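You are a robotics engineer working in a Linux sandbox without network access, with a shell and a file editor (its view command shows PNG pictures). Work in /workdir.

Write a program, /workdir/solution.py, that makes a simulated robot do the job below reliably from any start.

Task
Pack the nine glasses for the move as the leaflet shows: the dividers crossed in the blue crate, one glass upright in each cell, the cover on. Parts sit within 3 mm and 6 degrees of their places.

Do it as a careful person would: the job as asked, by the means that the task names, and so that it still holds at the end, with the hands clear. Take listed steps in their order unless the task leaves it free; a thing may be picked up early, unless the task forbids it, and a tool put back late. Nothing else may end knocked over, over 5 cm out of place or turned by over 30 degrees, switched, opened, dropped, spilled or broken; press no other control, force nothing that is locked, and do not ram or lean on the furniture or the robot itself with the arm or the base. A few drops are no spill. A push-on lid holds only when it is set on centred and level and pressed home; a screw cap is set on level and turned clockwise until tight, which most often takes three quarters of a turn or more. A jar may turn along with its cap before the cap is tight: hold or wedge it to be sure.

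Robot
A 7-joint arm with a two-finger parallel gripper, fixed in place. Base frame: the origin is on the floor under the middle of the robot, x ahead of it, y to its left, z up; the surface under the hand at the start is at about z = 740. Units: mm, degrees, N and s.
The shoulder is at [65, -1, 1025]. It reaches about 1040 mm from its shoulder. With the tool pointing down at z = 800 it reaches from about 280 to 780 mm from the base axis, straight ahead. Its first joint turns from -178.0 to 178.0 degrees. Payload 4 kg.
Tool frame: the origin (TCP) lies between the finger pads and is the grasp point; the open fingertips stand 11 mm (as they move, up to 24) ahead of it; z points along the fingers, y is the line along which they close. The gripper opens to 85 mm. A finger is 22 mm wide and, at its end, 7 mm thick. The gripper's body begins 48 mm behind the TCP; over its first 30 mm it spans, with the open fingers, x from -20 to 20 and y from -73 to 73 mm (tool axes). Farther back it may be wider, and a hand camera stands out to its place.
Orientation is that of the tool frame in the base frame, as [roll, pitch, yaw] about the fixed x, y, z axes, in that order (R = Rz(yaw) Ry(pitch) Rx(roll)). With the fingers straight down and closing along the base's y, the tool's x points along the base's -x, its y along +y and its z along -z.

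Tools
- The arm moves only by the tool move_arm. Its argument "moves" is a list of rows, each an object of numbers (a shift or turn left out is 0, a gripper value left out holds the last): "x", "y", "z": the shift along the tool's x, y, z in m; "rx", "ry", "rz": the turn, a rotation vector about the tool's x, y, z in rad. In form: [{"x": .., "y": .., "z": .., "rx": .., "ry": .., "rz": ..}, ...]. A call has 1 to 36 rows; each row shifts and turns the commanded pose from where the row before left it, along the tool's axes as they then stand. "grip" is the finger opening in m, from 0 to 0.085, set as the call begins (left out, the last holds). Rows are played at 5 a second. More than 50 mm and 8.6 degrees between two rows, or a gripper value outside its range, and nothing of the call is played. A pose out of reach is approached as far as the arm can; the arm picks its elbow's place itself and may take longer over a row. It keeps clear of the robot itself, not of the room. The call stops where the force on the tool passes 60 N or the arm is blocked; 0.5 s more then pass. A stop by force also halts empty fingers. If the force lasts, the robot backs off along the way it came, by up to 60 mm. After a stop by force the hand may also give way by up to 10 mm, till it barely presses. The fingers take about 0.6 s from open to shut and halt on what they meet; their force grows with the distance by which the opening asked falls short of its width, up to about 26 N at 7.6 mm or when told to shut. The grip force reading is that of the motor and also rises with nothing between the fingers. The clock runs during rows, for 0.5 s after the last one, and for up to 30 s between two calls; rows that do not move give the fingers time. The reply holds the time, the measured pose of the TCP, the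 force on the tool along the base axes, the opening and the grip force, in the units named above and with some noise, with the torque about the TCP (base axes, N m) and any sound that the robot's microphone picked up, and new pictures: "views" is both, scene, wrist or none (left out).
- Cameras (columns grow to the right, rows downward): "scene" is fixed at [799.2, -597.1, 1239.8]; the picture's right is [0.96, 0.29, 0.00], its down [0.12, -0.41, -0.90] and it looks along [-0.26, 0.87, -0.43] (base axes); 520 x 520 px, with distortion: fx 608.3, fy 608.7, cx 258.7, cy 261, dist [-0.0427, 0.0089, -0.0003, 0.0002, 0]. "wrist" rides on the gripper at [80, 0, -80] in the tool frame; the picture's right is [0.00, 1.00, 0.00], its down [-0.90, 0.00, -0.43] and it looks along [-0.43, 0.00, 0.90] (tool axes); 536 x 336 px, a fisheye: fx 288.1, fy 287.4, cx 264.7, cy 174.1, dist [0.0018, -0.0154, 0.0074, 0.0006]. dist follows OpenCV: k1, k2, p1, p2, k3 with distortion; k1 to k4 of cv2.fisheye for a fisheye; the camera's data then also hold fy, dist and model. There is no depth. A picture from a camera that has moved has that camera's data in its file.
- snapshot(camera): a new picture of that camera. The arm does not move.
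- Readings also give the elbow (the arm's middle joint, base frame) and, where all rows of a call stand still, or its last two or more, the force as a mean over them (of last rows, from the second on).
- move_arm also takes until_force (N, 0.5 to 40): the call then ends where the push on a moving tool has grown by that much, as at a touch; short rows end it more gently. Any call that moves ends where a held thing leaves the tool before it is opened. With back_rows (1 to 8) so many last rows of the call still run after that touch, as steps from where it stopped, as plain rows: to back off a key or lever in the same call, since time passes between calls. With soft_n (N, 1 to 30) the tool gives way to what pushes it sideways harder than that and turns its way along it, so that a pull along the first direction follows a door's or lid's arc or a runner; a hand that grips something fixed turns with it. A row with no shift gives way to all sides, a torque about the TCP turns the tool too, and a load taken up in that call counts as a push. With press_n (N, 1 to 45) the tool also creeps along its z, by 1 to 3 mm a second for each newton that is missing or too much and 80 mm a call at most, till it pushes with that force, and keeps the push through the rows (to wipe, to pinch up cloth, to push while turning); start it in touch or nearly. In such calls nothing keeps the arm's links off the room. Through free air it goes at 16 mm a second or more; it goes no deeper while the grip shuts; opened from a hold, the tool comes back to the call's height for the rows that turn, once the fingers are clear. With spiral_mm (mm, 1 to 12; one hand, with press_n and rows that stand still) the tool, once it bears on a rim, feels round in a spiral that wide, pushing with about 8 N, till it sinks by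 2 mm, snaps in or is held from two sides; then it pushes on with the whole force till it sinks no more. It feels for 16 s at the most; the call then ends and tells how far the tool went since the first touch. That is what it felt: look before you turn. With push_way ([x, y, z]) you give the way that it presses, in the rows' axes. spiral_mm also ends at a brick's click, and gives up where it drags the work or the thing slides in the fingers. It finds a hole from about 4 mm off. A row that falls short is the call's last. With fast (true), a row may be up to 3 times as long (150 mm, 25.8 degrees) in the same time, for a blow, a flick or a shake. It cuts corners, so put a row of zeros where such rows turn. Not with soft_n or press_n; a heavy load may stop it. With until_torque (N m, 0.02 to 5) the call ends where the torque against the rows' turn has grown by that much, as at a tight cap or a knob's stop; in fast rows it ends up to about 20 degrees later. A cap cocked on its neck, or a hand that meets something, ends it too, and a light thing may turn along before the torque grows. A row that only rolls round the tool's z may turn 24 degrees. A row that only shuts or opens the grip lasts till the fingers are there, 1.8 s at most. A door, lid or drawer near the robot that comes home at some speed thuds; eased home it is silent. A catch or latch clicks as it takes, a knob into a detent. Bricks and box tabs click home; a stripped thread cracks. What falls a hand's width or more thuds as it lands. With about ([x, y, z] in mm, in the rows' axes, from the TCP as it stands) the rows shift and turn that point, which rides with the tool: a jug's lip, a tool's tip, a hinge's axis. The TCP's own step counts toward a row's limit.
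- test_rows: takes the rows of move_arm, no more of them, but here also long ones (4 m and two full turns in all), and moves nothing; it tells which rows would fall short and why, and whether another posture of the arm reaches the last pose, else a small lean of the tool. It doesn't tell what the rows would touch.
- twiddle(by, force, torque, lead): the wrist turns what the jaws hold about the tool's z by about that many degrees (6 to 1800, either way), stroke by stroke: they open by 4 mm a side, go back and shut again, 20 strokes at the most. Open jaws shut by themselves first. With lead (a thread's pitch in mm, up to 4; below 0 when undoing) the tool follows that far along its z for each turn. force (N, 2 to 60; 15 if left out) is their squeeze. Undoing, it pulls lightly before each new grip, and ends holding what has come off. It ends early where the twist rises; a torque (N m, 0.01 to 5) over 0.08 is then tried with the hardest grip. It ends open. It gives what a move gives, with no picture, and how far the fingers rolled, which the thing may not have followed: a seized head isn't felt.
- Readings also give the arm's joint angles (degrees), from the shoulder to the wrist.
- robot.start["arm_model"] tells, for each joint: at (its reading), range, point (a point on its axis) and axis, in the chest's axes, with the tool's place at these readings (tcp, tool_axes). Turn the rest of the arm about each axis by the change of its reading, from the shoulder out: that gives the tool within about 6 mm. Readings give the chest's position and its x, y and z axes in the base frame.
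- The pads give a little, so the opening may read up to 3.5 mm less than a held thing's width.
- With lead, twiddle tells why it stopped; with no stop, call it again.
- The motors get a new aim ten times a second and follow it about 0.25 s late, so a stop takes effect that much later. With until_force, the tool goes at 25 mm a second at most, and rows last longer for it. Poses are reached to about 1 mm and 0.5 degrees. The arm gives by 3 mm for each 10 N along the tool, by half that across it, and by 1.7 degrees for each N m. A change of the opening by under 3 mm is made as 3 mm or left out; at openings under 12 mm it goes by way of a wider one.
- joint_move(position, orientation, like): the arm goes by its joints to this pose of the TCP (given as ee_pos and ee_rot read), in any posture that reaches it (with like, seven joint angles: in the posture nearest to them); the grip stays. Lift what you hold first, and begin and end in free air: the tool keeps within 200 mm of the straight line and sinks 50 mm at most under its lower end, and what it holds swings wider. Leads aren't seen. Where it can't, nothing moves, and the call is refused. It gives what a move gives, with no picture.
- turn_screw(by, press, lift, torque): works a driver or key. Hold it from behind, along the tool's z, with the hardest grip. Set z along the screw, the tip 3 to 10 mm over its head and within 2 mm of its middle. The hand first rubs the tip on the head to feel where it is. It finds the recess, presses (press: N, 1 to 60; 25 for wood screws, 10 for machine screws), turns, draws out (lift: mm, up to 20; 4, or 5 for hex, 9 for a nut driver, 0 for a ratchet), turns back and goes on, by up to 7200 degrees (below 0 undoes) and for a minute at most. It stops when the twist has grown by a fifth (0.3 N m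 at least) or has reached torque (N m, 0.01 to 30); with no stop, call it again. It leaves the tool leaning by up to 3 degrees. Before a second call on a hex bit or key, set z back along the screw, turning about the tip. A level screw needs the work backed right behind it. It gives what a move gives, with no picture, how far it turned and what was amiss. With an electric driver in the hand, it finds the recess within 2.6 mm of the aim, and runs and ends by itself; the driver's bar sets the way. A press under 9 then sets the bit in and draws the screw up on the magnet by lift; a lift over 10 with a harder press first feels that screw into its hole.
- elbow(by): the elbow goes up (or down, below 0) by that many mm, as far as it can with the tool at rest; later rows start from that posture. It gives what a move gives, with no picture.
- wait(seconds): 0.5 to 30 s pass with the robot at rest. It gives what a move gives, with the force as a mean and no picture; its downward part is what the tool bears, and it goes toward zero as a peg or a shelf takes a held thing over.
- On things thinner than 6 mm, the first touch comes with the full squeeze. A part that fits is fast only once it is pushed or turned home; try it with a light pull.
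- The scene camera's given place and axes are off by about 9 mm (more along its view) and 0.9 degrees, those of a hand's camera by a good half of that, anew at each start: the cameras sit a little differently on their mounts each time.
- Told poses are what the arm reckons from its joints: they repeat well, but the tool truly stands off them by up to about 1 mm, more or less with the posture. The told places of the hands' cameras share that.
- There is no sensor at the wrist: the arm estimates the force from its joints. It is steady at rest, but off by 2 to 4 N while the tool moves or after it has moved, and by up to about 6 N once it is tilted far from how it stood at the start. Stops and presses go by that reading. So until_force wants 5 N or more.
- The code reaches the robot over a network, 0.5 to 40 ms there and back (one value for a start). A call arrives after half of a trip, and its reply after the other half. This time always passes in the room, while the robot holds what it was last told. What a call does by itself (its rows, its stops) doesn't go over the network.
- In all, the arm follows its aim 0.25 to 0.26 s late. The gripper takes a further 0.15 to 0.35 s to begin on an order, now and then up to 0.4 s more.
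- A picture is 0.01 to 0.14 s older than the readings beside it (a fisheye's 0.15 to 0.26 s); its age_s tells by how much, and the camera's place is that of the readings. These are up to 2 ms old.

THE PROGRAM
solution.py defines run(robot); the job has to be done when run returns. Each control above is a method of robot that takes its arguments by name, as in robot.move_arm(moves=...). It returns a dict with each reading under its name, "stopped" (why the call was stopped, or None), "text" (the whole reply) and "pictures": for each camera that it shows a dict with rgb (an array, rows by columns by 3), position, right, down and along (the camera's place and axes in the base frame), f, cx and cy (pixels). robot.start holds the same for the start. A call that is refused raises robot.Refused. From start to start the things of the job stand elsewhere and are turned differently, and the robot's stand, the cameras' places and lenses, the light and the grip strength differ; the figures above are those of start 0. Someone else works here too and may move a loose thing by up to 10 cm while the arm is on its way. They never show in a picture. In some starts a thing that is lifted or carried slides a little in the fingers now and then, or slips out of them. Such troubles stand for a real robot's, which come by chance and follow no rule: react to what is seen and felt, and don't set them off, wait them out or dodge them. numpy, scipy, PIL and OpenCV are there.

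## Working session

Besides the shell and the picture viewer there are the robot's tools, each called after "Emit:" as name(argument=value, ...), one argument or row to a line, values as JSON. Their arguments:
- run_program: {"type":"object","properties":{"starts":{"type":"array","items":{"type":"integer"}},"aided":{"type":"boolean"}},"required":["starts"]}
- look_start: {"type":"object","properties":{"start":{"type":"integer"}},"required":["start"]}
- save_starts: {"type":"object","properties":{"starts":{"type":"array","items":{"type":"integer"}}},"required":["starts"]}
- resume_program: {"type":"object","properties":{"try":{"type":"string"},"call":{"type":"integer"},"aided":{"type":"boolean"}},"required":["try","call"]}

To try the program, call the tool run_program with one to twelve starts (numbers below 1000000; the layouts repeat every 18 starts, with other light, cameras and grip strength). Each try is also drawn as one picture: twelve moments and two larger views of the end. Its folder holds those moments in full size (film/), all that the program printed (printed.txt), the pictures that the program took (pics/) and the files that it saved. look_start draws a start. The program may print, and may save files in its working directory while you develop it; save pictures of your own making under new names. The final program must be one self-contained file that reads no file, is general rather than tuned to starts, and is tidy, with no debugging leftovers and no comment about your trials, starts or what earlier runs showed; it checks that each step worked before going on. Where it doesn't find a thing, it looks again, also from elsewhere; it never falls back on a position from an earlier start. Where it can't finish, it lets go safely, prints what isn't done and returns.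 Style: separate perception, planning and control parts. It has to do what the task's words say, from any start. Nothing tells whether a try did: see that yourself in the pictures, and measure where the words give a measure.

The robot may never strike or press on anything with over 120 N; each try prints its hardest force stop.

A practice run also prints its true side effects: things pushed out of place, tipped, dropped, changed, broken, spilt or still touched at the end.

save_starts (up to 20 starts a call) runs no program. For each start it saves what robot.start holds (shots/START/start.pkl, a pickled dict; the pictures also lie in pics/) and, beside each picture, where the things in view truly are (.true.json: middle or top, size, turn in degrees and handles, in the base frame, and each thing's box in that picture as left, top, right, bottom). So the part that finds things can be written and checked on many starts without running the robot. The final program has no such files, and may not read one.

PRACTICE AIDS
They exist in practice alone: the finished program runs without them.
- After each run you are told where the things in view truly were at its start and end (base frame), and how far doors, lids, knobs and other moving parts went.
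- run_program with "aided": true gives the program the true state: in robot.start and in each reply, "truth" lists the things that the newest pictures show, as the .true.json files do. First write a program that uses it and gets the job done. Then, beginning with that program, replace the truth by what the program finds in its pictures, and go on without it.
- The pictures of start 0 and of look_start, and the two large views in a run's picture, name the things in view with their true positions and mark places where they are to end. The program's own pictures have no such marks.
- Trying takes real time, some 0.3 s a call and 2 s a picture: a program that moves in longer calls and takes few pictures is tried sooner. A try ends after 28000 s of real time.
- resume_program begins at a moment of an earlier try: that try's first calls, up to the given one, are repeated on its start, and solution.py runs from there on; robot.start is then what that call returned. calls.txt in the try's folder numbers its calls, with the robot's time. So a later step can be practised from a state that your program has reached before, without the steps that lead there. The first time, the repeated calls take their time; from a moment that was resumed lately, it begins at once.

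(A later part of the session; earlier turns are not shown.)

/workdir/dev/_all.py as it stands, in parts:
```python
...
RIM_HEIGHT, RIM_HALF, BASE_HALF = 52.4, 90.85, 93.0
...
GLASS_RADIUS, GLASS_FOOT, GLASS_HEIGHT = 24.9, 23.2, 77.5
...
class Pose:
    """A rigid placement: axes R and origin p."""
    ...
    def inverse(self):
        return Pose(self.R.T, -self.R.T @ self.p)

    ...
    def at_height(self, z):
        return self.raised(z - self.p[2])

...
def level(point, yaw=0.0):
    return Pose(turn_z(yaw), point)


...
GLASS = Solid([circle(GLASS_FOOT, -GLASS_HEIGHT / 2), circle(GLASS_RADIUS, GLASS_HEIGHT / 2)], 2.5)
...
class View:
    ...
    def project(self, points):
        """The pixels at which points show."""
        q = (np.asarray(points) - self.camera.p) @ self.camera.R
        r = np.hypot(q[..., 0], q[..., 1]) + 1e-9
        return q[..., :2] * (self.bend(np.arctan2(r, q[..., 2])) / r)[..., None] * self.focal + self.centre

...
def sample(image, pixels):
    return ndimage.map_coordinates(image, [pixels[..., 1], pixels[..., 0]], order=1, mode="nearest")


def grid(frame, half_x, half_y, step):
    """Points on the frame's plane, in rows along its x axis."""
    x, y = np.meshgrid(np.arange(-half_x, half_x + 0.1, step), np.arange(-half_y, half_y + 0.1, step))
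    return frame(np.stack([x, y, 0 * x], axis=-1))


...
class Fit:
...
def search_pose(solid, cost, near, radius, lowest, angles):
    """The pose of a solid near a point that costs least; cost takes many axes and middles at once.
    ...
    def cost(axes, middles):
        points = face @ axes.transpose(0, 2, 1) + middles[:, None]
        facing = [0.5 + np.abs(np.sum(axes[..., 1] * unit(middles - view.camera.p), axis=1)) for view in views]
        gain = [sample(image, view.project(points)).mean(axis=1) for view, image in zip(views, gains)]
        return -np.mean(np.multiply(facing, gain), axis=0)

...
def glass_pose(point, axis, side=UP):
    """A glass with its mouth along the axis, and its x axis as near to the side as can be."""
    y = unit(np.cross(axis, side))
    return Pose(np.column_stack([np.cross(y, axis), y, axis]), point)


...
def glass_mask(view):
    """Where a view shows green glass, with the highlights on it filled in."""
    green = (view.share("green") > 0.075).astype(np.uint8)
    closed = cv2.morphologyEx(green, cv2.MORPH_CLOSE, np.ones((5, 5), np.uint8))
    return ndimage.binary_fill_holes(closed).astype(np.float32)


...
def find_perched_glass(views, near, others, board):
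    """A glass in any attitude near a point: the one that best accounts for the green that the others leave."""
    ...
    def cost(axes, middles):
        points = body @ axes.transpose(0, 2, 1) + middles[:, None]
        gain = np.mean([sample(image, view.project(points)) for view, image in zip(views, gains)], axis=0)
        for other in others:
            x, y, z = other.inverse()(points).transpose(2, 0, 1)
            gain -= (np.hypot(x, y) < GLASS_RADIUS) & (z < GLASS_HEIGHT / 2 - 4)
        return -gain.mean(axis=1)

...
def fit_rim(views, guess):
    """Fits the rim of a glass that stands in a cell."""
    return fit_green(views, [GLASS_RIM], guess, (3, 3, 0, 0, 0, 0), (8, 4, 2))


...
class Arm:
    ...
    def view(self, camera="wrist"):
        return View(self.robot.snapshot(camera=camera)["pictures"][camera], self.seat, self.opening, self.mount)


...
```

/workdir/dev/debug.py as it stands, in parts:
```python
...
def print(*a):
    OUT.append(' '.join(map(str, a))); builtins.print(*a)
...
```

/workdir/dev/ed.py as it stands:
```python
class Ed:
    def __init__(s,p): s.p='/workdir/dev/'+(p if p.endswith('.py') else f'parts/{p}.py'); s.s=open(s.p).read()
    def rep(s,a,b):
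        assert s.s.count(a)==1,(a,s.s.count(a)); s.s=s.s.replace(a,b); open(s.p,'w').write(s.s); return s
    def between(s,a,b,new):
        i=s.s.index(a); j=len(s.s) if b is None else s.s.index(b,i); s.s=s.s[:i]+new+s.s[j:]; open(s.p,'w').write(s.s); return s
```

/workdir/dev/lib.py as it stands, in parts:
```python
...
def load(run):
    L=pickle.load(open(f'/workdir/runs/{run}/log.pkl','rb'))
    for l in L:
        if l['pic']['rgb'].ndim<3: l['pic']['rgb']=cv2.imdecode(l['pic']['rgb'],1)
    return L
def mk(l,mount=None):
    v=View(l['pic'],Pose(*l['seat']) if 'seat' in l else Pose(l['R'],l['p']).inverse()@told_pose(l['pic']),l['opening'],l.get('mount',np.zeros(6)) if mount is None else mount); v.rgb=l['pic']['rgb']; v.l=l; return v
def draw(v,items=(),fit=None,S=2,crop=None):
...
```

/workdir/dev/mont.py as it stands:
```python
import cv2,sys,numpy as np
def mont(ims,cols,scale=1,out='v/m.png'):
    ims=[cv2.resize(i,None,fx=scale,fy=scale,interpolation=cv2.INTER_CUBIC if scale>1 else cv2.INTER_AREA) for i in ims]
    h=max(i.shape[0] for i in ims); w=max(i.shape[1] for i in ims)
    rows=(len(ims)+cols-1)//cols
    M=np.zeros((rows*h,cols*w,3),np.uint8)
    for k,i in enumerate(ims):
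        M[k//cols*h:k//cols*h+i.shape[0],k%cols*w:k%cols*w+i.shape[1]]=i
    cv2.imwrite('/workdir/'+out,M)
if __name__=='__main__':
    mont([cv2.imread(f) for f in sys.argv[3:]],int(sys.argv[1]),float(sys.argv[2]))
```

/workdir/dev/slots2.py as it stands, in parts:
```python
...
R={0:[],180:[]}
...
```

Emit:
run_program(
  starts=[75,76,80,81,82,83],
  aided=true,
)

```text
start 75: the program ran to its end; ended at 1124 s after 645 calls; force stops 0; side effects: none; picture: runs/029_start75/film.png
truly, at the start (base frame, mm): card divider middle [646.0, 69.0, 777.0], turned 45.0 degrees; card divider middle [668.0, 47.0, 777.0], turned 45.0 degrees; card divider middle [689.0, 25.0, 777.0], turned 45.0 degrees; card divider middle [711.0, 3.0, 777.0], turned 45.0 degrees; juice glass middle [238.0, 323.0, 791.0], turned -152.0 degrees; juice glass middle [282.0, 407.0, 791.0], turned -135.0 degrees; juice glass middle [345.0, 444.0, 791.0], turned -45.0 degrees; juice glass middle [286.0, 266.0, 791.0], turned -45.0 degrees; juice glass middle [345.0, 325.0, 791.0], turned -45.0 degrees; juice glass middle [404.0, 385.0, 791.0], turned -45.0 degrees; juice glass middle [489.0, 18.0, 791.0], turned 60.0 degrees; juice glass middle [396.0, 250.0, 791.0], turned 143.0 degrees; juice glass middle [464.0, 325.0, 791.0], turned -45.0 degrees; crate cover middle [811.0, -135.0, 794.0], turned -176.0 degrees
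truly, at the end (base frame, mm): card divider middle [565.0, 192.0, 782.0], turned -45.0 degrees; card divider middle [523.0, 149.0, 782.0], turned -45.0 degrees; card divider middle [566.0, 149.0, 782.0], turned 45.0 degrees; card divider middle [524.0, 191.0, 782.0], turned 45.0 degrees; juice glass middle [587.0, 128.0, 796.0], turned 148.0 degrees; juice glass middle [460.0, 170.0, 796.0], turned -158.0 degrees; juice glass middle [502.0, 128.0, 796.0], turned -145.0 degrees; juice glass middle [546.0, 171.0, 796.0], turned -120.0 degrees; juice glass middle [630.0, 171.0, 796.0], turned -84.0 degrees; juice glass middle [503.0, 212.0, 796.0], turned -90.0 degrees; juice glass middle [544.0, 255.0, 796.0], turned 99.0 degrees; juice glass middle [587.0, 212.0, 796.0], turned 105.0 degrees; juice glass middle [545.0, 85.0, 796.0], turned 2.0 degrees; crate cover middle [811.0, -135.0, 794.0], turned -176.0 degrees; glass crate middle [545.0, 170.0, 779.0], turned -45.0 degrees; black work board middle [569.0, 145.0, 754.0], turned -45.0 degrees
DROP glass 1 [-10. -22.]
glass 1: injected drop
  found (array([ 9., -5., 17.]), 54, -45) truth [(array([ 8., -6., 17.]), 54, 55.0)]
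DROP glass 3 [-96.  56.]
glass 3: injected drop
glass 3: the glass has moved
DROP glass 6 [-12.  11.]
glass 6: injected drop
  found (array([ 58., -51.,  18.]), 117, -141) truth [(array([ 59., -52.,  20.]), 116, 105.0), (array([ 12., 201., -34.]), 77, -37.0)]
DROP glass 7 [-98. -53.]
glass 7: injected drop
  found (array([-50., -63.,  18.]), 51, -45) truth [(array([-50., -64.,  18.]), 51, -166.0), (array([ 12., 201., -34.]), 77, -37.0)]
DROP glass 9 [ 24. -57.]
glass 9: injected drop
  found None truth [(array([ 68., -57.,  18.]), 53, 17.0)]
  found None truth [(array([ 68., -57.,  18.]), 53, 17.0)]
  found (array([ 69., -57.,  17.]), 53, -45) truth [(array([ 68., -57.,  18.]), 53, 17.0)]
The crate is packed.
elbow [-351. -559.  296.] time 1124.0 j7 141.2 pics 192

start 76: the program ran to its end; ended at 1352 s after 809 calls; force stops 0; side effects: none; picture: runs/029_start76/film.png
truly, at the start (base frame, mm): card divider middle [539.0, 175.0, 777.0], turned 45.0 degrees; card divider middle [561.0, 153.0, 777.0], turned 45.0 degrees; card divider middle [583.0, 131.0, 777.0], turned 45.0 degrees; card divider middle [605.0, 109.0, 777.0], turned 45.0 degrees; juice glass middle [95.0, 480.0, 791.0], turned -55.0 degrees; juice glass middle [216.0, 513.0, 791.0], turned -31.0 degrees; juice glass middle [181.0, 678.0, 764.0], turned 41.0 degrees; juice glass middle [180.0, 372.0, 791.0], turned -45.0 degrees; juice glass middle [239.0, 431.0, 791.0], turned -45.0 degrees; juice glass middle [298.0, 491.0, 791.0], turned -45.0 degrees; juice glass middle [230.0, 287.0, 791.0], turned -102.0 degrees; juice glass middle [274.0, 220.0, 791.0], turned -133.0 degrees; juice glass middle [358.0, 431.0, 791.0], turned -45.0 degrees; crate cover middle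 [745.0, 20.0, 794.0], turned 54.0 degrees; glass crate middle [438.0, 276.0, 779.0], turned -45.0 degrees; black work board middle [463.0, 251.0, 754.0], turned -45.0 degrees
truly, at the end (base frame, mm): card divider middle [459.0, 297.0, 782.0], turned -45.0 degrees; card divider middle [417.0, 255.0, 782.0], turned -45.0 degrees; card divider middle [460.0, 254.0, 782.0], turned 45.0 degrees; card divider middle [417.0, 296.0, 782.0], turned 45.0 degrees; juice glass middle [479.0, 234.0, 796.0], turned 173.0 degrees; juice glass middle [437.0, 279.0, 796.0], turned -101.0 degrees; juice glass middle [437.0, 192.0, 796.0], turned 89.0 degrees; juice glass middle [396.0, 233.0, 796.0], turned 53.0 degrees; juice glass middle [355.0, 275.0, 796.0], turned 143.0 degrees; juice glass middle [396.0, 318.0, 796.0], turned -112.0 degrees; juice glass middle [523.0, 275.0, 796.0], turned -165.0 degrees; juice glass middle [437.0, 359.0, 796.0], turned -178.0 degrees; juice glass middle [479.0, 317.0, 796.0], turned -98.0 degrees; crate cover middle [745.0, 20.0, 794.0], turned 54.0 degrees; glass crate middle [438.0, 276.0, 779.0], turned -45.0 degrees; black work board middle [463.0, 251.0, 754.0], turned -45.0 degrees
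glass 3: the part slipped out of the fingers
DROP glass 4 [-115.   -9.]
glass 4: injected drop
DROP glass 5 [-126.  -57.]
glass 5: injected drop
DROP glass 6 [-14. -17.]
glass 6: injected drop
  found (array([ 11., -17.,  69.]), 0, -87) truth [(array([ 11., -17.,  69.]), 0, -153.0)]
glass 6: the glass has moved
  found (array([ 11., -17.,  69.]), 0, -144) truth [(array([ 11., -16.,  69.]), 0, -153.0)]
glass 8: the part slipped out of the fingers
DROP glass 9 [  3. -49.]
glass 9: injected drop
  found (array([ 72., -55.,  19.]), 47, -22) truth [(array([ 71., -54.,  19.]), 48, 100.0)]
glass 9: the glass has moved
  found (array([ 72., -55.,  19.]), 47, -21) truth [(array([ 71., -54.,  19.]), 48, 100.0)]
The crate is packed.
elbow [-286. -571.  299.] time 1351.7 j7 149.4 pics 222

start 80: the program ran to its end; ended at 1347 s after 787 calls; force stops 0; side effects: none; picture: runs/029_start80/film.png
truly, at the start (base frame, mm): card divider middle [610.0, 104.0, 777.0], turned 45.0 degrees; card divider middle [632.0, 82.0, 777.0], turned 45.0 degrees; card divider middle [654.0, 60.0, 777.0], turned 45.0 degrees; card divider middle [676.0, 38.0, 777.0], turned 45.0 degrees; juice glass middle [127.0, 371.0, 791.0], turned 126.0 degrees; juice glass middle [250.0, 420.0, 791.0], turned -45.0 degrees; juice glass middle [315.0, 563.0, 791.0], turned 35.0 degrees; juice glass middle [239.0, 283.0, 791.0], turned -117.0 degrees; juice glass middle [317.0, 372.0, 791.0], turned 56.0 degrees; juice glass middle [369.0, 420.0, 791.0], turned -45.0 degrees; juice glass middle [192.0, 564.0, 764.0], turned 45.0 degrees; juice glass middle [391.0, 301.0, 791.0], turned 43.0 degrees; juice glass middle [436.0, 42.0, 791.0], turned 3.0 degrees; crate cover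 middle [762.0, -145.0, 794.0], turned -9.0 degrees; glass crate middle [509.0, 205.0, 779.0], turned -45.0 degrees; black work board middle [534.0, 180.0, 754.0], turned -45.0 degrees
truly, at the end (base frame, mm): card divider middle [530.0, 226.0, 782.0], turned -45.0 degrees; card divider middle [488.0, 184.0, 782.0], turned -45.0 degrees; card divider middle [530.0, 183.0, 782.0], turned 45.0 degrees; card divider middle [488.0, 225.0, 782.0], turned 45.0 degrees; juice glass middle [551.0, 164.0, 796.0], turned 44.0 degrees; juice glass middle [510.0, 206.0, 796.0], turned -92.0 degrees; juice glass middle [424.0, 206.0, 796.0], turned 5.0 degrees; juice glass middle [467.0, 247.0, 796.0], turned -177.0 degrees; juice glass middle [593.0, 205.0, 796.0], turned 8.0 degrees; juice glass middle [468.0, 164.0, 796.0], turned 52.0 degrees; juice glass middle [510.0, 121.0, 796.0], turned 128.0 degrees; juice glass middle [510.0, 289.0, 796.0], turned -2.0 degrees; juice glass middle [552.0, 247.0, 796.0], turned -5.0 degrees; crate cover middle [762.0, -145.0, 794.0], turned -9.0 degrees; glass crate middle [509.0, 205.0, 779.0], turned -45.0 degrees; black work board middle [534.0, 180.0, 754.0], turned -45.0 degrees
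divider 1: the part slipped out of the fingers
DROP glass 3 [29. 51.]
glass 3: injected drop
  found (array([69., 60., 17.]), 51, -45) truth [(array([69., 61., 17.]), 51, 13.0)]
DROP glass 4 [-126.   18.]
glass 4: injected drop
glass 5: the part slipped out of the fingers
DROP glass 6 [-96.  40.]
glass 6: injected drop
glass 7: the fingers met something on their way to the part
glass 7: the fingers met something on their way to the part
DROP glass 8 [-42. -67.]
glass 8: injected drop
  found (array([ 10., -56.,  16.]), 49, -45) truth [(array([  9., -56.,  17.]), 50, 79.0)]
glass 8: the glass has moved
  found (array([ 11., -56.,  17.]), 49, -45) truth [(array([ 10., -56.,  17.]), 50, 79.0)]
glass 8: the part does not sit in the fingers as it did
  found (array([ 10., -56.,  16.]), 49, -45) truth [(array([ 10., -56.,  17.]), 50, 78.0)]
The crate is packed.
elbow [-322. -560.  219.] time 1346.5 j7 140.9 pics 227

start 81: the program ran to its end; ended at 1003 s after 528 calls; force stops 0; side effects: none; picture: runs/029_start81/film.png
truly, at the start (base frame, mm): card divider middle [646.0, 69.0, 777.0], turned 45.0 degrees; card divider middle [667.0, 47.0, 777.0], turned 45.0 degrees; card divider middle [689.0, 25.0, 777.0], turned 45.0 degrees; card divider middle [711.0, 3.0, 777.0], turned 45.0 degrees; juice glass middle [223.0, 296.0, 791.0], turned 74.0 degrees; juice glass middle [286.0, 385.0, 791.0], turned -45.0 degrees; juice glass middle [345.0, 444.0, 791.0], turned -45.0 degrees; juice glass middle [299.0, 233.0, 791.0], turned 95.0 degrees; juice glass middle [380.0, 304.0, 791.0], turned 156.0 degrees; juice glass middle [404.0, 385.0, 791.0], turned -45.0 degrees; juice glass middle [128.0, 433.0, 764.0], turned 12.0 degrees; juice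 glass middle [361.0, 131.0, 791.0], turned -70.0 degrees; juice glass middle [609.0, 303.0, 791.0], turned 139.0 degrees; crate cover middle [836.0, -82.0, 794.0], turned 123.0 degrees; glass crate middle [544.0, 170.0, 779.0], turned -45.0 degrees; black work board middle [569.0, 145.0, 754.0], turned -45.0 degrees
truly, at the end (base frame, mm): card divider middle [566.0, 191.0, 782.0], turned -45.0 degrees; card divider middle [524.0, 149.0, 782.0], turned -45.0 degrees; card divider middle [567.0, 148.0, 782.0], turned 45.0 degrees; card divider middle [524.0, 191.0, 782.0], turned 45.0 degrees; juice glass middle [223.0, 296.0, 791.0], turned 74.0 degrees; juice glass middle [286.0, 385.0, 791.0], turned -45.0 degrees; juice glass middle [345.0, 444.0, 791.0], turned -45.0 degrees; juice glass middle [588.0, 214.0, 796.0], turned 50.0 degrees; juice glass middle [550.0, 161.0, 822.0], turned 156.0 degrees; juice glass middle [635.0, 162.0, 822.0], turned -106.0 degrees; juice glass middle [128.0, 433.0, 764.0], turned 12.0 degrees; juice glass middle [547.0, 253.0, 796.0], turned -92.0 degrees; juice glass middle [615.0, 315.0, 776.0], turned 134.0 degrees; crate cover middle [836.0, -82.0, 794.0], turned 123.0 degrees; glass crate middle [545.0, 170.0, 779.0], turned -45.0 degrees; black work board middle [569.0, 145.0, 754.0], turned -45.0 degrees
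DROP glass 1 [-53. 110.]
glass 1: injected drop
DROP glass 2 [-50.  42.]
glass 2: injected drop
  found None truth [(array([ 3.,  2., 26.]), 88, -166.0)]
  found None truth [(array([ 3.,  2., 26.]), 88, -166.0)]
  found None truth [(array([ 3.,  2., 26.]), 88, -166.0)]
  found (array([-337.,  -31.,  -14.]), 0, -43) truth [(array([ 3.,  2., 26.]), 88, -166.0)]
DROP glass 3 [10. 60.]
glass 3: injected drop
  found (array([ 8., -4., 18.]), 51, -45) truth [(array([ 6., -5., 19.]), 52, 173.0), (array([68., 56., 19.]), 49, -108.0)]
  found None truth [(array([ 6., -5., 19.]), 52, 173.0), (array([68., 56., 19.]), 49, -108.0)]
  found (array([70., 57., 17.]), 49, -45) truth [(array([ 6., -5., 19.]), 52, 173.0), (array([68., 56., 19.]), 49, -108.0)]
glass 3: the arm cannot reach the pose
  found (array([10., -6., 18.]), 50, -45) truth [(array([ 8., -7., 18.]), 50, 160.0), (array([69., 54., 18.]), 49, -101.0)]
  found None truth [(array([ 8., -7., 18.]), 50, 160.0), (array([69., 54., 18.]), 49, -101.0)]
  found (array([73., 57., 14.]), 44, -51) truth [(array([ 8., -7., 18.]), 50, 160.0), (array([69., 54., 18.]), 49, -101.0)]
glass 3: the part does not go all the way down
  found (array([10., -2., 17.]), 48, -45) truth [(array([ 8., -4., 18.]), 49, 156.0), (array([67., 57., 18.]), 56, -106.0)]
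  found None truth [(array([ 8., -4., 18.]), 49, 156.0), (array([67., 57., 18.]), 56, -106.0)]
Not done: glass 3, glass 4, glass 5, glass 6, glass 7, glass 8, glass 9, checking the cells, the cover
elbow [-329. -550.  295.] time 1002.7 j7 147.5 pics 177

start 82: the program ran to its end; ended at 906 s after 520 calls; force stops 0; side effects: none; picture: runs/029_start82/film.png
truly, at the start (base frame, mm): card divider middle [610.0, 104.0, 777.0], turned 45.0 degrees; card divider middle [632.0, 82.0, 777.0], turned 45.0 degrees; card divider middle [654.0, 60.0, 777.0], turned 45.0 degrees; card divider middle [676.0, 38.0, 777.0], turned 45.0 degrees; juice glass middle [180.0, 376.0, 791.0], turned 49.0 degrees; juice glass middle [224.0, 438.0, 791.0], turned 3.0 degrees; juice glass middle [310.0, 479.0, 791.0], turned -45.0 degrees; juice glass middle [250.0, 301.0, 791.0], turned -45.0 degrees; juice glass middle [310.0, 361.0, 791.0], turned -45.0 degrees; juice glass middle [369.0, 420.0, 791.0], turned -45.0 degrees; juice glass middle [282.0, 213.0, 791.0], turned -22.0 degrees; juice glass middle [369.0, 301.0, 791.0], turned -45.0 degrees; juice glass middle [428.0, 361.0, 791.0], turned -45.0 degrees; crate cover middle [776.0, -73.0, 794.0], turned 64.0 degrees; glass crate middle [509.0, 205.0, 779.0], turned -45.0 degrees; black work board middle [534.0, 180.0, 754.0], turned -45.0 degrees
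truly, at the end (base frame, mm): card divider middle [530.0, 226.0, 782.0], turned -45.0 degrees; card divider middle [488.0, 183.0, 782.0], turned -45.0 degrees; card divider middle [531.0, 183.0, 782.0], turned 45.0 degrees; card divider middle [487.0, 226.0, 782.0], turned -135.0 degrees; juice glass middle [425.0, 206.0, 796.0], turned -26.0 degrees; juice glass middle [193.0, -95.0, 70.0], turned 13.0 degrees; juice glass middle [552.0, 164.0, 796.0], turned -105.0 degrees; juice glass middle [509.0, 205.0, 796.0], turned -105.0 degrees; juice glass middle [466.0, 248.0, 796.0], turned -84.0 degrees; juice glass middle [593.0, 206.0, 796.0], turned -98.0 degrees; juice glass middle [552.0, 247.0, 796.0], turned -97.0 degrees; juice glass middle [369.0, 275.0, 776.0], turned -113.0 degrees; juice glass middle [510.0, 289.0, 796.0], turned -91.0 degrees; crate cover middle [776.0, -73.0, 794.0], turned 64.0 degrees; black work board middle [534.0, 180.0, 754.0], turned -45.0 degrees; glass crate middle [509.0, 205.0, 779.0], turned -45.0 degrees
DROP glass 1 [-121.    8.]
glass 1: injected drop
DROP glass 2 [-31.  19.]
glass 2: injected drop
  found (array([-16.,  35.,  42.]), 0, -75) truth [(array([-18.,  35.,  41.]), 0, -66.0)]
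DROP glass 3 [-90.  16.]
glass 3: injected drop
DROP glass 7 [-120.  -54.]
glass 7: injected drop
  found None truth [(array([ -13., -436., -735.]), 89, 13.0)]
  found None truth [(array([ -13., -436., -735.]), 89, 13.0)]
  found None truth [(array([ -13., -436., -735.]), 89, 13.0)]
  found (array([-355., -111.,  -14.]), 0, -61) truth [(array([ -13., -436., -735.]), 89, 13.0)]
glass 8: the glass has moved
  found None truth [(array([ -14., -436., -735.]), 89, 13.0)]
  found None truth [(array([ -14., -436., -735.]), 89, 13.0)]
  found None truth [(array([ -14., -436., -735.]), 89, 13.0)]
Not done: glass 8, glass 9, checking the cells, the cover
elbow [-291. -542.  434.] time 906.2 j7 144.1 pics 168

start 83: the program ran to its end; ended at 1192 s after 699 calls; force stops 0; side effects: none; picture: runs/029_start83/film.png
truly, at the start (base frame, mm): card divider middle [681.0, 175.0, 777.0], turned 45.0 degrees; card divider middle [703.0, 153.0, 777.0], turned 45.0 degrees; card divider middle [725.0, 131.0, 777.0], turned 45.0 degrees; card divider middle [747.0, 109.0, 777.0], turned 45.0 degrees; juice glass middle [250.0, 409.0, 791.0], turned 51.0 degrees; juice glass middle [326.0, 508.0, 791.0], turned 122.0 degrees; juice glass middle [380.0, 550.0, 791.0], turned -45.0 degrees; juice glass middle [321.0, 372.0, 791.0], turned -45.0 degrees; juice glass middle [380.0, 431.0, 791.0], turned -45.0 degrees; juice glass middle [440.0, 491.0, 791.0], turned -45.0 degrees; juice glass middle [164.0, 528.0, 764.0], turned -128.0 degrees; juice glass middle [516.0, 105.0, 791.0], turned 116.0 degrees; juice glass middle [295.0, 586.0, 779.0], turned 145.0 degrees; crate cover middle [837.0, -42.0, 794.0], turned -144.0 degrees
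truly, at the end (base frame, mm): card divider middle [602.0, 298.0, 782.0], turned -45.0 degrees; card divider middle [560.0, 255.0, 782.0], turned -45.0 degrees; card divider middle [602.0, 255.0, 782.0], turned 45.0 degrees; card divider middle [559.0, 297.0, 782.0], turned 45.0 degrees; juice glass middle [581.0, 276.0, 796.0], turned -17.0 degrees; juice glass middle [539.0, 234.0, 796.0], turned -49.0 degrees; juice glass middle [539.0, 317.0, 796.0], turned -105.0 degrees; juice glass middle [664.0, 275.0, 796.0], turned -5.0 degrees; juice glass middle [623.0, 318.0, 796.0], turned -98.0 degrees; juice glass middle [495.0, 276.0, 796.0], turned -169.0 degrees; juice glass middle [580.0, 192.0, 796.0], turned 71.0 degrees; juice glass middle [579.0, 358.0, 796.0], turned 74.0 degrees; juice glass middle [622.0, 233.0, 796.0], turned 131.0 degrees; crate cover middle [837.0, -42.0, 794.0], turned -144.0 degrees; glass crate middle [580.0, 276.0, 779.0], turned -45.0 degrees; black work board middle [605.0, 251.0, 754.0], turned -45.0 degrees
DROP glass 1 [-27.   6.]
glass 1: injected drop
  found (array([-32.,  12.,  42.]), 0, -84) truth [(array([-32.,  12.,  43.]), 0, 107.0)]
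DROP glass 3 [-99.  57.]
glass 3: injected drop
  found (array([-31.,  65.,  53.]), 89, -28) truth [(array([-30.,  64.,  55.]), 89, -117.0)]
glass 3: the glass has moved
DROP glass 5 [-53.  -1.]
glass 5: injected drop
  found (array([42.,  0., 25.]), 89, -101) truth [(array([42.,  1., 27.]), 89, -13.0)]
DROP glass 6 [-9.  3.]
glass 6: injected drop
  found (array([ 15., -14.,  56.]), 62, -92) truth [(array([ 14., -14.,  58.]), 64, 60.0)]
The crate is packed.
elbow [-402. -543.  353.] time 1192.0 j7 131.5 pics 186
```

```bash
cd /workdir/dev; cat > t_search.py <<'E'
from lib import *
import time
def cases(runs):
    for r in runs:
        L=load(r)
        for i,l in enumerate(L):
            if 'others' in l:
                ci=Pose(*l['crate']).inverse()
                T=[t for t in l['truth'] if 'juice' in t['name'] and min([np.linalg.norm(t['centre']-o[1]) for o in l['others']])>20]
                yield r,i,[mk(x) for x in L[i-5:i+1]],l['near'],[Pose(*o) for o in l['others']],ci,T
if __name__=='__main__':
    ims=[]
    for r,i,V,near,others,ci,T in cases(['029_start75','029_start81']):
        if abs(ci(near)[0])<10:
            g=find_perched_glass(V,near,others,ci.inverse().p[2]-RIM_HEIGHT)
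            print(r,i,len(others),g and ci(g.p),[(ci(t['centre']),t['tilt']) for t in T])
            if g is None: ims+=[draw(v,[(GLASS,o) for o in others],S=1) for v in V]
    mont(ims[:12],3,1)
E
python t_search.py
```

```text
029_start75 49 8 [ 8.88 -4.89 17.19] [(array([ 8.28, -6.18, 17.11]), 54)]
029_start75 111 8 [ 58.45 -51.25  18.27] [(array([ 58.71, -51.72,  20.11]), 116)]
029_start75 135 8 [-49.74 -62.95  17.73] [(array([-50.4 , -63.55,  18.11]), 51)]
029_start75 172 8 None [(array([ 68.31, -57.07,  18.11]), 53)]
029_start81 65 8 [ 4.    1.94 23.64] [(array([ 2.53,  1.51, 25.98]), 88)]
029_start81 108 7 [ 8.33 -3.74 17.72] [(array([ 6.33, -4.91, 18.98]), 52), (array([68.03, 56.43, 18.98]), 49)]
029_start81 139 7 [10.38 -5.64 17.77] [(array([ 8.41, -6.94, 17.98]), 50), (array([69.31, 53.78, 17.98]), 49)]
029_start81 170 7 [ 9.66 -2.03 17.4 ] [(array([ 7.68, -3.59, 17.98]), 49), (array([67.06, 57.23, 17.98]), 56)]
```

View /workdir/v/m.png

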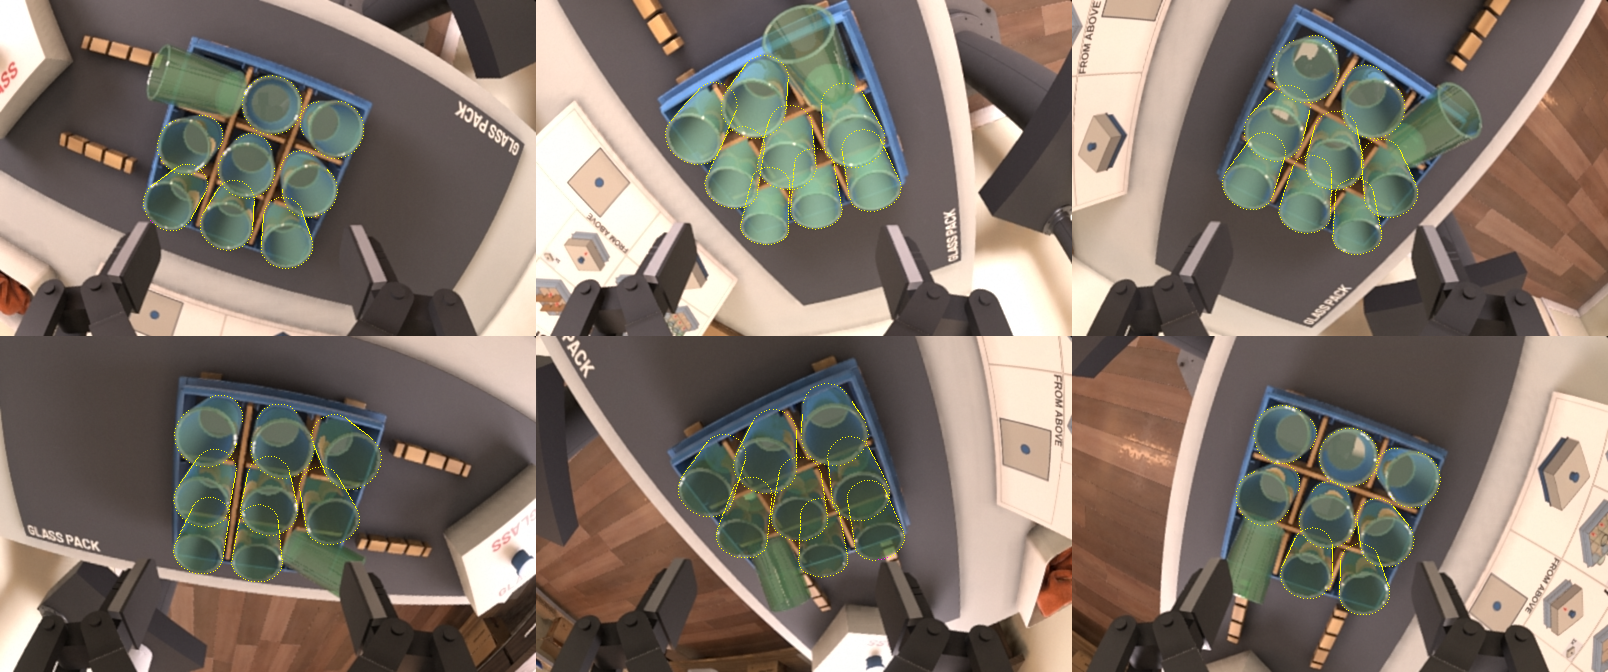

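```bash
cd /workdir/dev; cat > e1.py <<'E'
from ed import Ed
g=Ed('glasses')
g.between('''    def cost(axes, middles):
        points = body @''','def fit_rim(','''    def worth(points):
        gain = np.mean([sample(image, view.project(points)) for view, image in zip(views, gains)], axis=0)
        for other in others:
            local = other.inverse()(points)
            gain -= (np.hypot(local[..., 0], local[..., 1]) < GLASS_RADIUS) & (np.abs(local[..., 2]) < 35)
        return gain

    space = np.array([grid(level(near).at_height(board + rise), 150, 150, 6) for rise in range(-6, 150, 6)])
    middle = space.reshape(-1, 3)[ndimage.uniform_filter(worth(space), 7, mode="constant", cval=-2).argmax()]
    best = search_pose(GLASS, lambda axes, middles: -worth(body @ axes.transpose(0, 2, 1) + middles[:, None]).mean(axis=1),
                       middle, 30, (board - 12, board + 86), [(-180, 180), (0, 90), (0, 0)])
    fit = max((fit_green(views, [GLASS], glass_pose(best.p, way * best.R[:, 2], best.R[:, 0]), (4, 4, 4, 6, 6, 0),
                         (8, 4, 2, 2)) for way in (1, -1)), key=lambda fit: fit.match)
    return glass_pose(fit.pose.p, fit.pose.R[:, 2]) if fit.match > 0.45 and apart(fit.pose, others) else None


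''')
g.rep("if fit.match > 0.5 and all(np.linalg.norm(fit.pose.p - other.p) > 42 for other in found):","if fit.match > 0.5 and apart(fit.pose, found):")
g.rep('''def fit_green(''','''def apart(glass, others):
    return all(np.linalg.norm(glass.p - other.p) > 42 for other in others)


def fit_green(''')
g.rep('''    best = search_pose(GLASS, lambda axes, middles: -worth(body @ axes.transpose(0, 2, 1) + middles[:, None]).mean(axis=1),
                       middle, 30, (board - 12, board + 86), [(-180, 180), (0, 90), (0, 0)])
''','''    best = search_pose(GLASS, cost, middle, 30, (board - 12, board + 86), [(-180, 180), (0, 90), (0, 0)])
''')
g.rep('''    space = np.array([grid(''','''    def cost(axes, middles):
        return -worth(body @ axes.transpose(0, 2, 1) + middles[:, None]).mean(axis=1)

    space = np.array([grid(''')
E
python e1.py; cat > t.py <<'E'
from t_search import *
from multiprocessing import Pool
import lib
def one(r):
    out=[]
    for r,i,V,near,others,ci,T in cases([r]):
        t0=time.time(); g=find_perched_glass(V,near,others,ci.inverse().p[2]-RIM_HEIGHT)
        m=g and fit_green(V,[GLASS],g,(1,1,1,1,1,0),(2,)).match
        out.append(f"{r} {i} {ci(near)[0]:.0f} n{len(others)} {g and (ci(g.p).round(),round(np.degrees(np.arccos(g.R[2,2]))),round(m,2))} truth {[(ci(t['centre']).round(),t['tilt']) for t in T]} {time.time()-t0:.1f}".replace('array',''))
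    return out
for o in Pool(2).map(one,sorted(f.split('/')[-1] for f in glob.glob('/workdir/runs/029_*'))): print('\n'.join(o))
E
time python t.py
```

```text
029_start75 49 0 n8 (([ 9., -5., 17.]), 54, np.float64(0.65)) truth [(([ 8., -6., 17.]), 54)] 13.5
029_start75 111 0 n8 (([ 58., -51.,  18.]), 117, np.float64(0.8)) truth [(([ 59., -52.,  20.]), 116)] 13.5
029_start75 135 0 n8 (([-50., -63.,  18.]), 51, np.float64(0.72)) truth [(([-50., -64.,  18.]), 51)] 13.1
029_start75 172 0 n8 None truth [(([ 68., -57.,  18.]), 53)] 14.0
029_start75 178 -200 n8 None truth [(([ 68., -57.,  18.]), 53)] 14.6
029_start75 184 200 n8 (([ 69., -57.,  17.]), 53, np.float64(0.69)) truth [(([ 68., -57.,  18.]), 53)] 11.6
029_start76 110 0 n8 (([ 11., -17.,  69.]), 0, np.float64(0.57)) truth [(([ 11., -17.,  69.]), 0)] 13.0
029_start76 125 0 n8 (([ 11., -17.,  69.]), 0, np.float64(0.56)) truth [(([ 11., -16.,  69.]), 0)] 12.0
029_start76 192 0 n8 (([ 72., -55.,  19.]), 47, np.float64(0.68)) truth [(([ 71., -54.,  19.]), 48)] 13.5
029_start76 207 0 n8 (([ 72., -55.,  19.]), 47, np.float64(0.66)) truth [(([ 71., -54.,  19.]), 48)] 14.1
029_start80 69 0 n8 (([69., 60., 17.]), 51, np.float64(0.69)) truth [(([69., 61., 17.]), 51)] 14.9
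029_start80 174 0 n8 (([ 10., -56.,  16.]), 49, np.float64(0.65)) truth [(([  9., -56.,  17.]), 50)] 14.1
029_start80 189 0 n8 (([ 11., -56.,  17.]), 49, np.float64(0.63)) truth [(([ 10., -56.,  17.]), 50)] 11.9
029_start80 207 0 n8 (([ 10., -56.,  16.]), 49, np.float64(0.6)) truth [(([ 10., -56.,  17.]), 50)] 15.9
029_start81 65 0 n8 (([ 4.,  2., 24.]), 87, np.float64(0.57)) truth [(([ 3.,  2., 26.]), 88)] 13.7
029_start81 71 -200 n8 (([10., 11.,  6.]), 120, np.float64(0.46)) truth [(([ 3.,  2., 26.]), 88)] 13.2
029_start81 77 200 n8 None truth [(([ 3.,  2., 26.]), 88)] 13.2
029_start81 83 -400 n8 None truth [(([ 3.,  2., 26.]), 88)] 13.6
029_start81 108 0 n7 (([ 8., -4., 18.]), 51, np.float64(0.58)) truth [(([ 6., -5., 19.]), 52), (([68., 56., 19.]), 49)] 12.6
029_start81 114 -200 n8 None truth [(([68., 56., 19.]), 49)] 13.5
029_start81 120 200 n8 (([70., 57., 17.]), 49, np.float64(0.63)) truth [(([68., 56., 19.]), 49)] 12.9
029_start81 139 0 n7 (([71., 55., 18.]), 47, np.float64(0.66)) truth [(([ 8., -7., 18.]), 50), (([69., 54., 18.]), 49)] 8.6
029_start81 145 -200 n8 None truth [(([69., 54., 18.]), 49)] 9.0
029_start81 151 200 n8 (([73., 57., 14.]), 44, np.float64(0.56)) truth [(([69., 54., 18.]), 49)] 10.4
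029_start81 170 0 n7 (([10., -2., 17.]), 48, np.float64(0.61)) truth [(([ 8., -4., 18.]), 49), (([67., 57., 18.]), 56)] 12.1
029_start81 176 -200 n8 None truth [(([67., 57., 18.]), 56)] 12.4
029_start82 65 0 n8 (([-16.,  35.,  42.]), 0, np.float64(0.62)) truth [(([-18.,  35.,  41.]), 0)] 12.5
029_start82 117 0 n8 None truth [(([ -13., -436., -735.]), 89)] 13.7
029_start82 123 -200 n8 None truth [(([ -13., -436., -735.]), 89)] 13.6
029_start82 129 200 n8 None truth [(([ -13., -436., -735.]), 89)] 12.8
029_start82 135 -400 n8 None truth [(([ -13., -436., -735.]), 89)] 11.8
029_start82 155 0 n8 None truth [(([ -14., -436., -735.]), 89)] 10.0
029_start82 161 -200 n8 None truth [(([ -14., -436., -735.]), 89)] 7.9
029_start82 167 200 n8 None truth [(([ -14., -436., -735.]), 89)] 9.3
029_start83 49 0 n8 (([-32.,  12.,  42.]), 0, np.float64(0.6)) truth [(([-32.,  12.,  43.]), 0)] 11.6
029_start83 76 0 n8 (([-31.,  65.,  53.]), 89, np.float64(0.58)) truth [(([-30.,  64.,  55.]), 89)] 12.0
029_start83 114 0 n8 (([42.,  0., 25.]), 89, np.float64(0.62)) truth [(([42.,  1., 27.]), 89)] 12.5
029_start83 138 0 n8 (([ 15., -14.,  56.]), 62, np.float64(0.57)) truth [(([ 14., -14.,  58.]), 64)] 11.0
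real	4m18.702s
user	7m35.141s
sys	0m4.035s
```

```bash
cd /workdir/dev; cat > t.py <<'E'
from t_search import *
import lib
sp=lib.search_pose
def spy(solid,cost,near,*a):
    b=sp(solid,cost,near,*a); print('  seed',ci(near),'best',ci(b.p),(ci@b).R[:,2],cost(b.R[None],b.p[None])); S['b']=b; S['cost']=cost; return b
lib.search_pose=spy; S={}
ims=[]
for r,i,V,near,others,ci,T in cases(['029_start75']):
    if i==172:
        g=find_perched_glass(V,near,others,ci.inverse().p[2]-RIM_HEIGHT)
        tr=glass_pose(np.array(T[0]['centre']),ci.inverse().R@[np.sin(np.radians(53)),0,np.cos(np.radians(53))])
        print(S['cost'](tr.R[None],tr.p[None]),fit_green(V,[GLASS],tr,(4,4,4,6,6,0),(8,4,2,2)).match)
        for v in V:
            im=draw(v,[(GLASS,S['b'])],S=1); m=glass_mask(v)>0; im[m]=(im[m]*0.6+[0,100,0]).astype(np.uint8); ims.append(im)
mont(ims,3,1)
E
time python t.py
```

```text
  seed [ 63.54 -55.27   7.6 ] best [ 67.34 -57.72  -9.41] [0.12 0.06 0.99] [-0.82]
[-0.74] 0.6739159219274387
real	0m13.053s
user	0m12.819s
sys	0m0.345s
```

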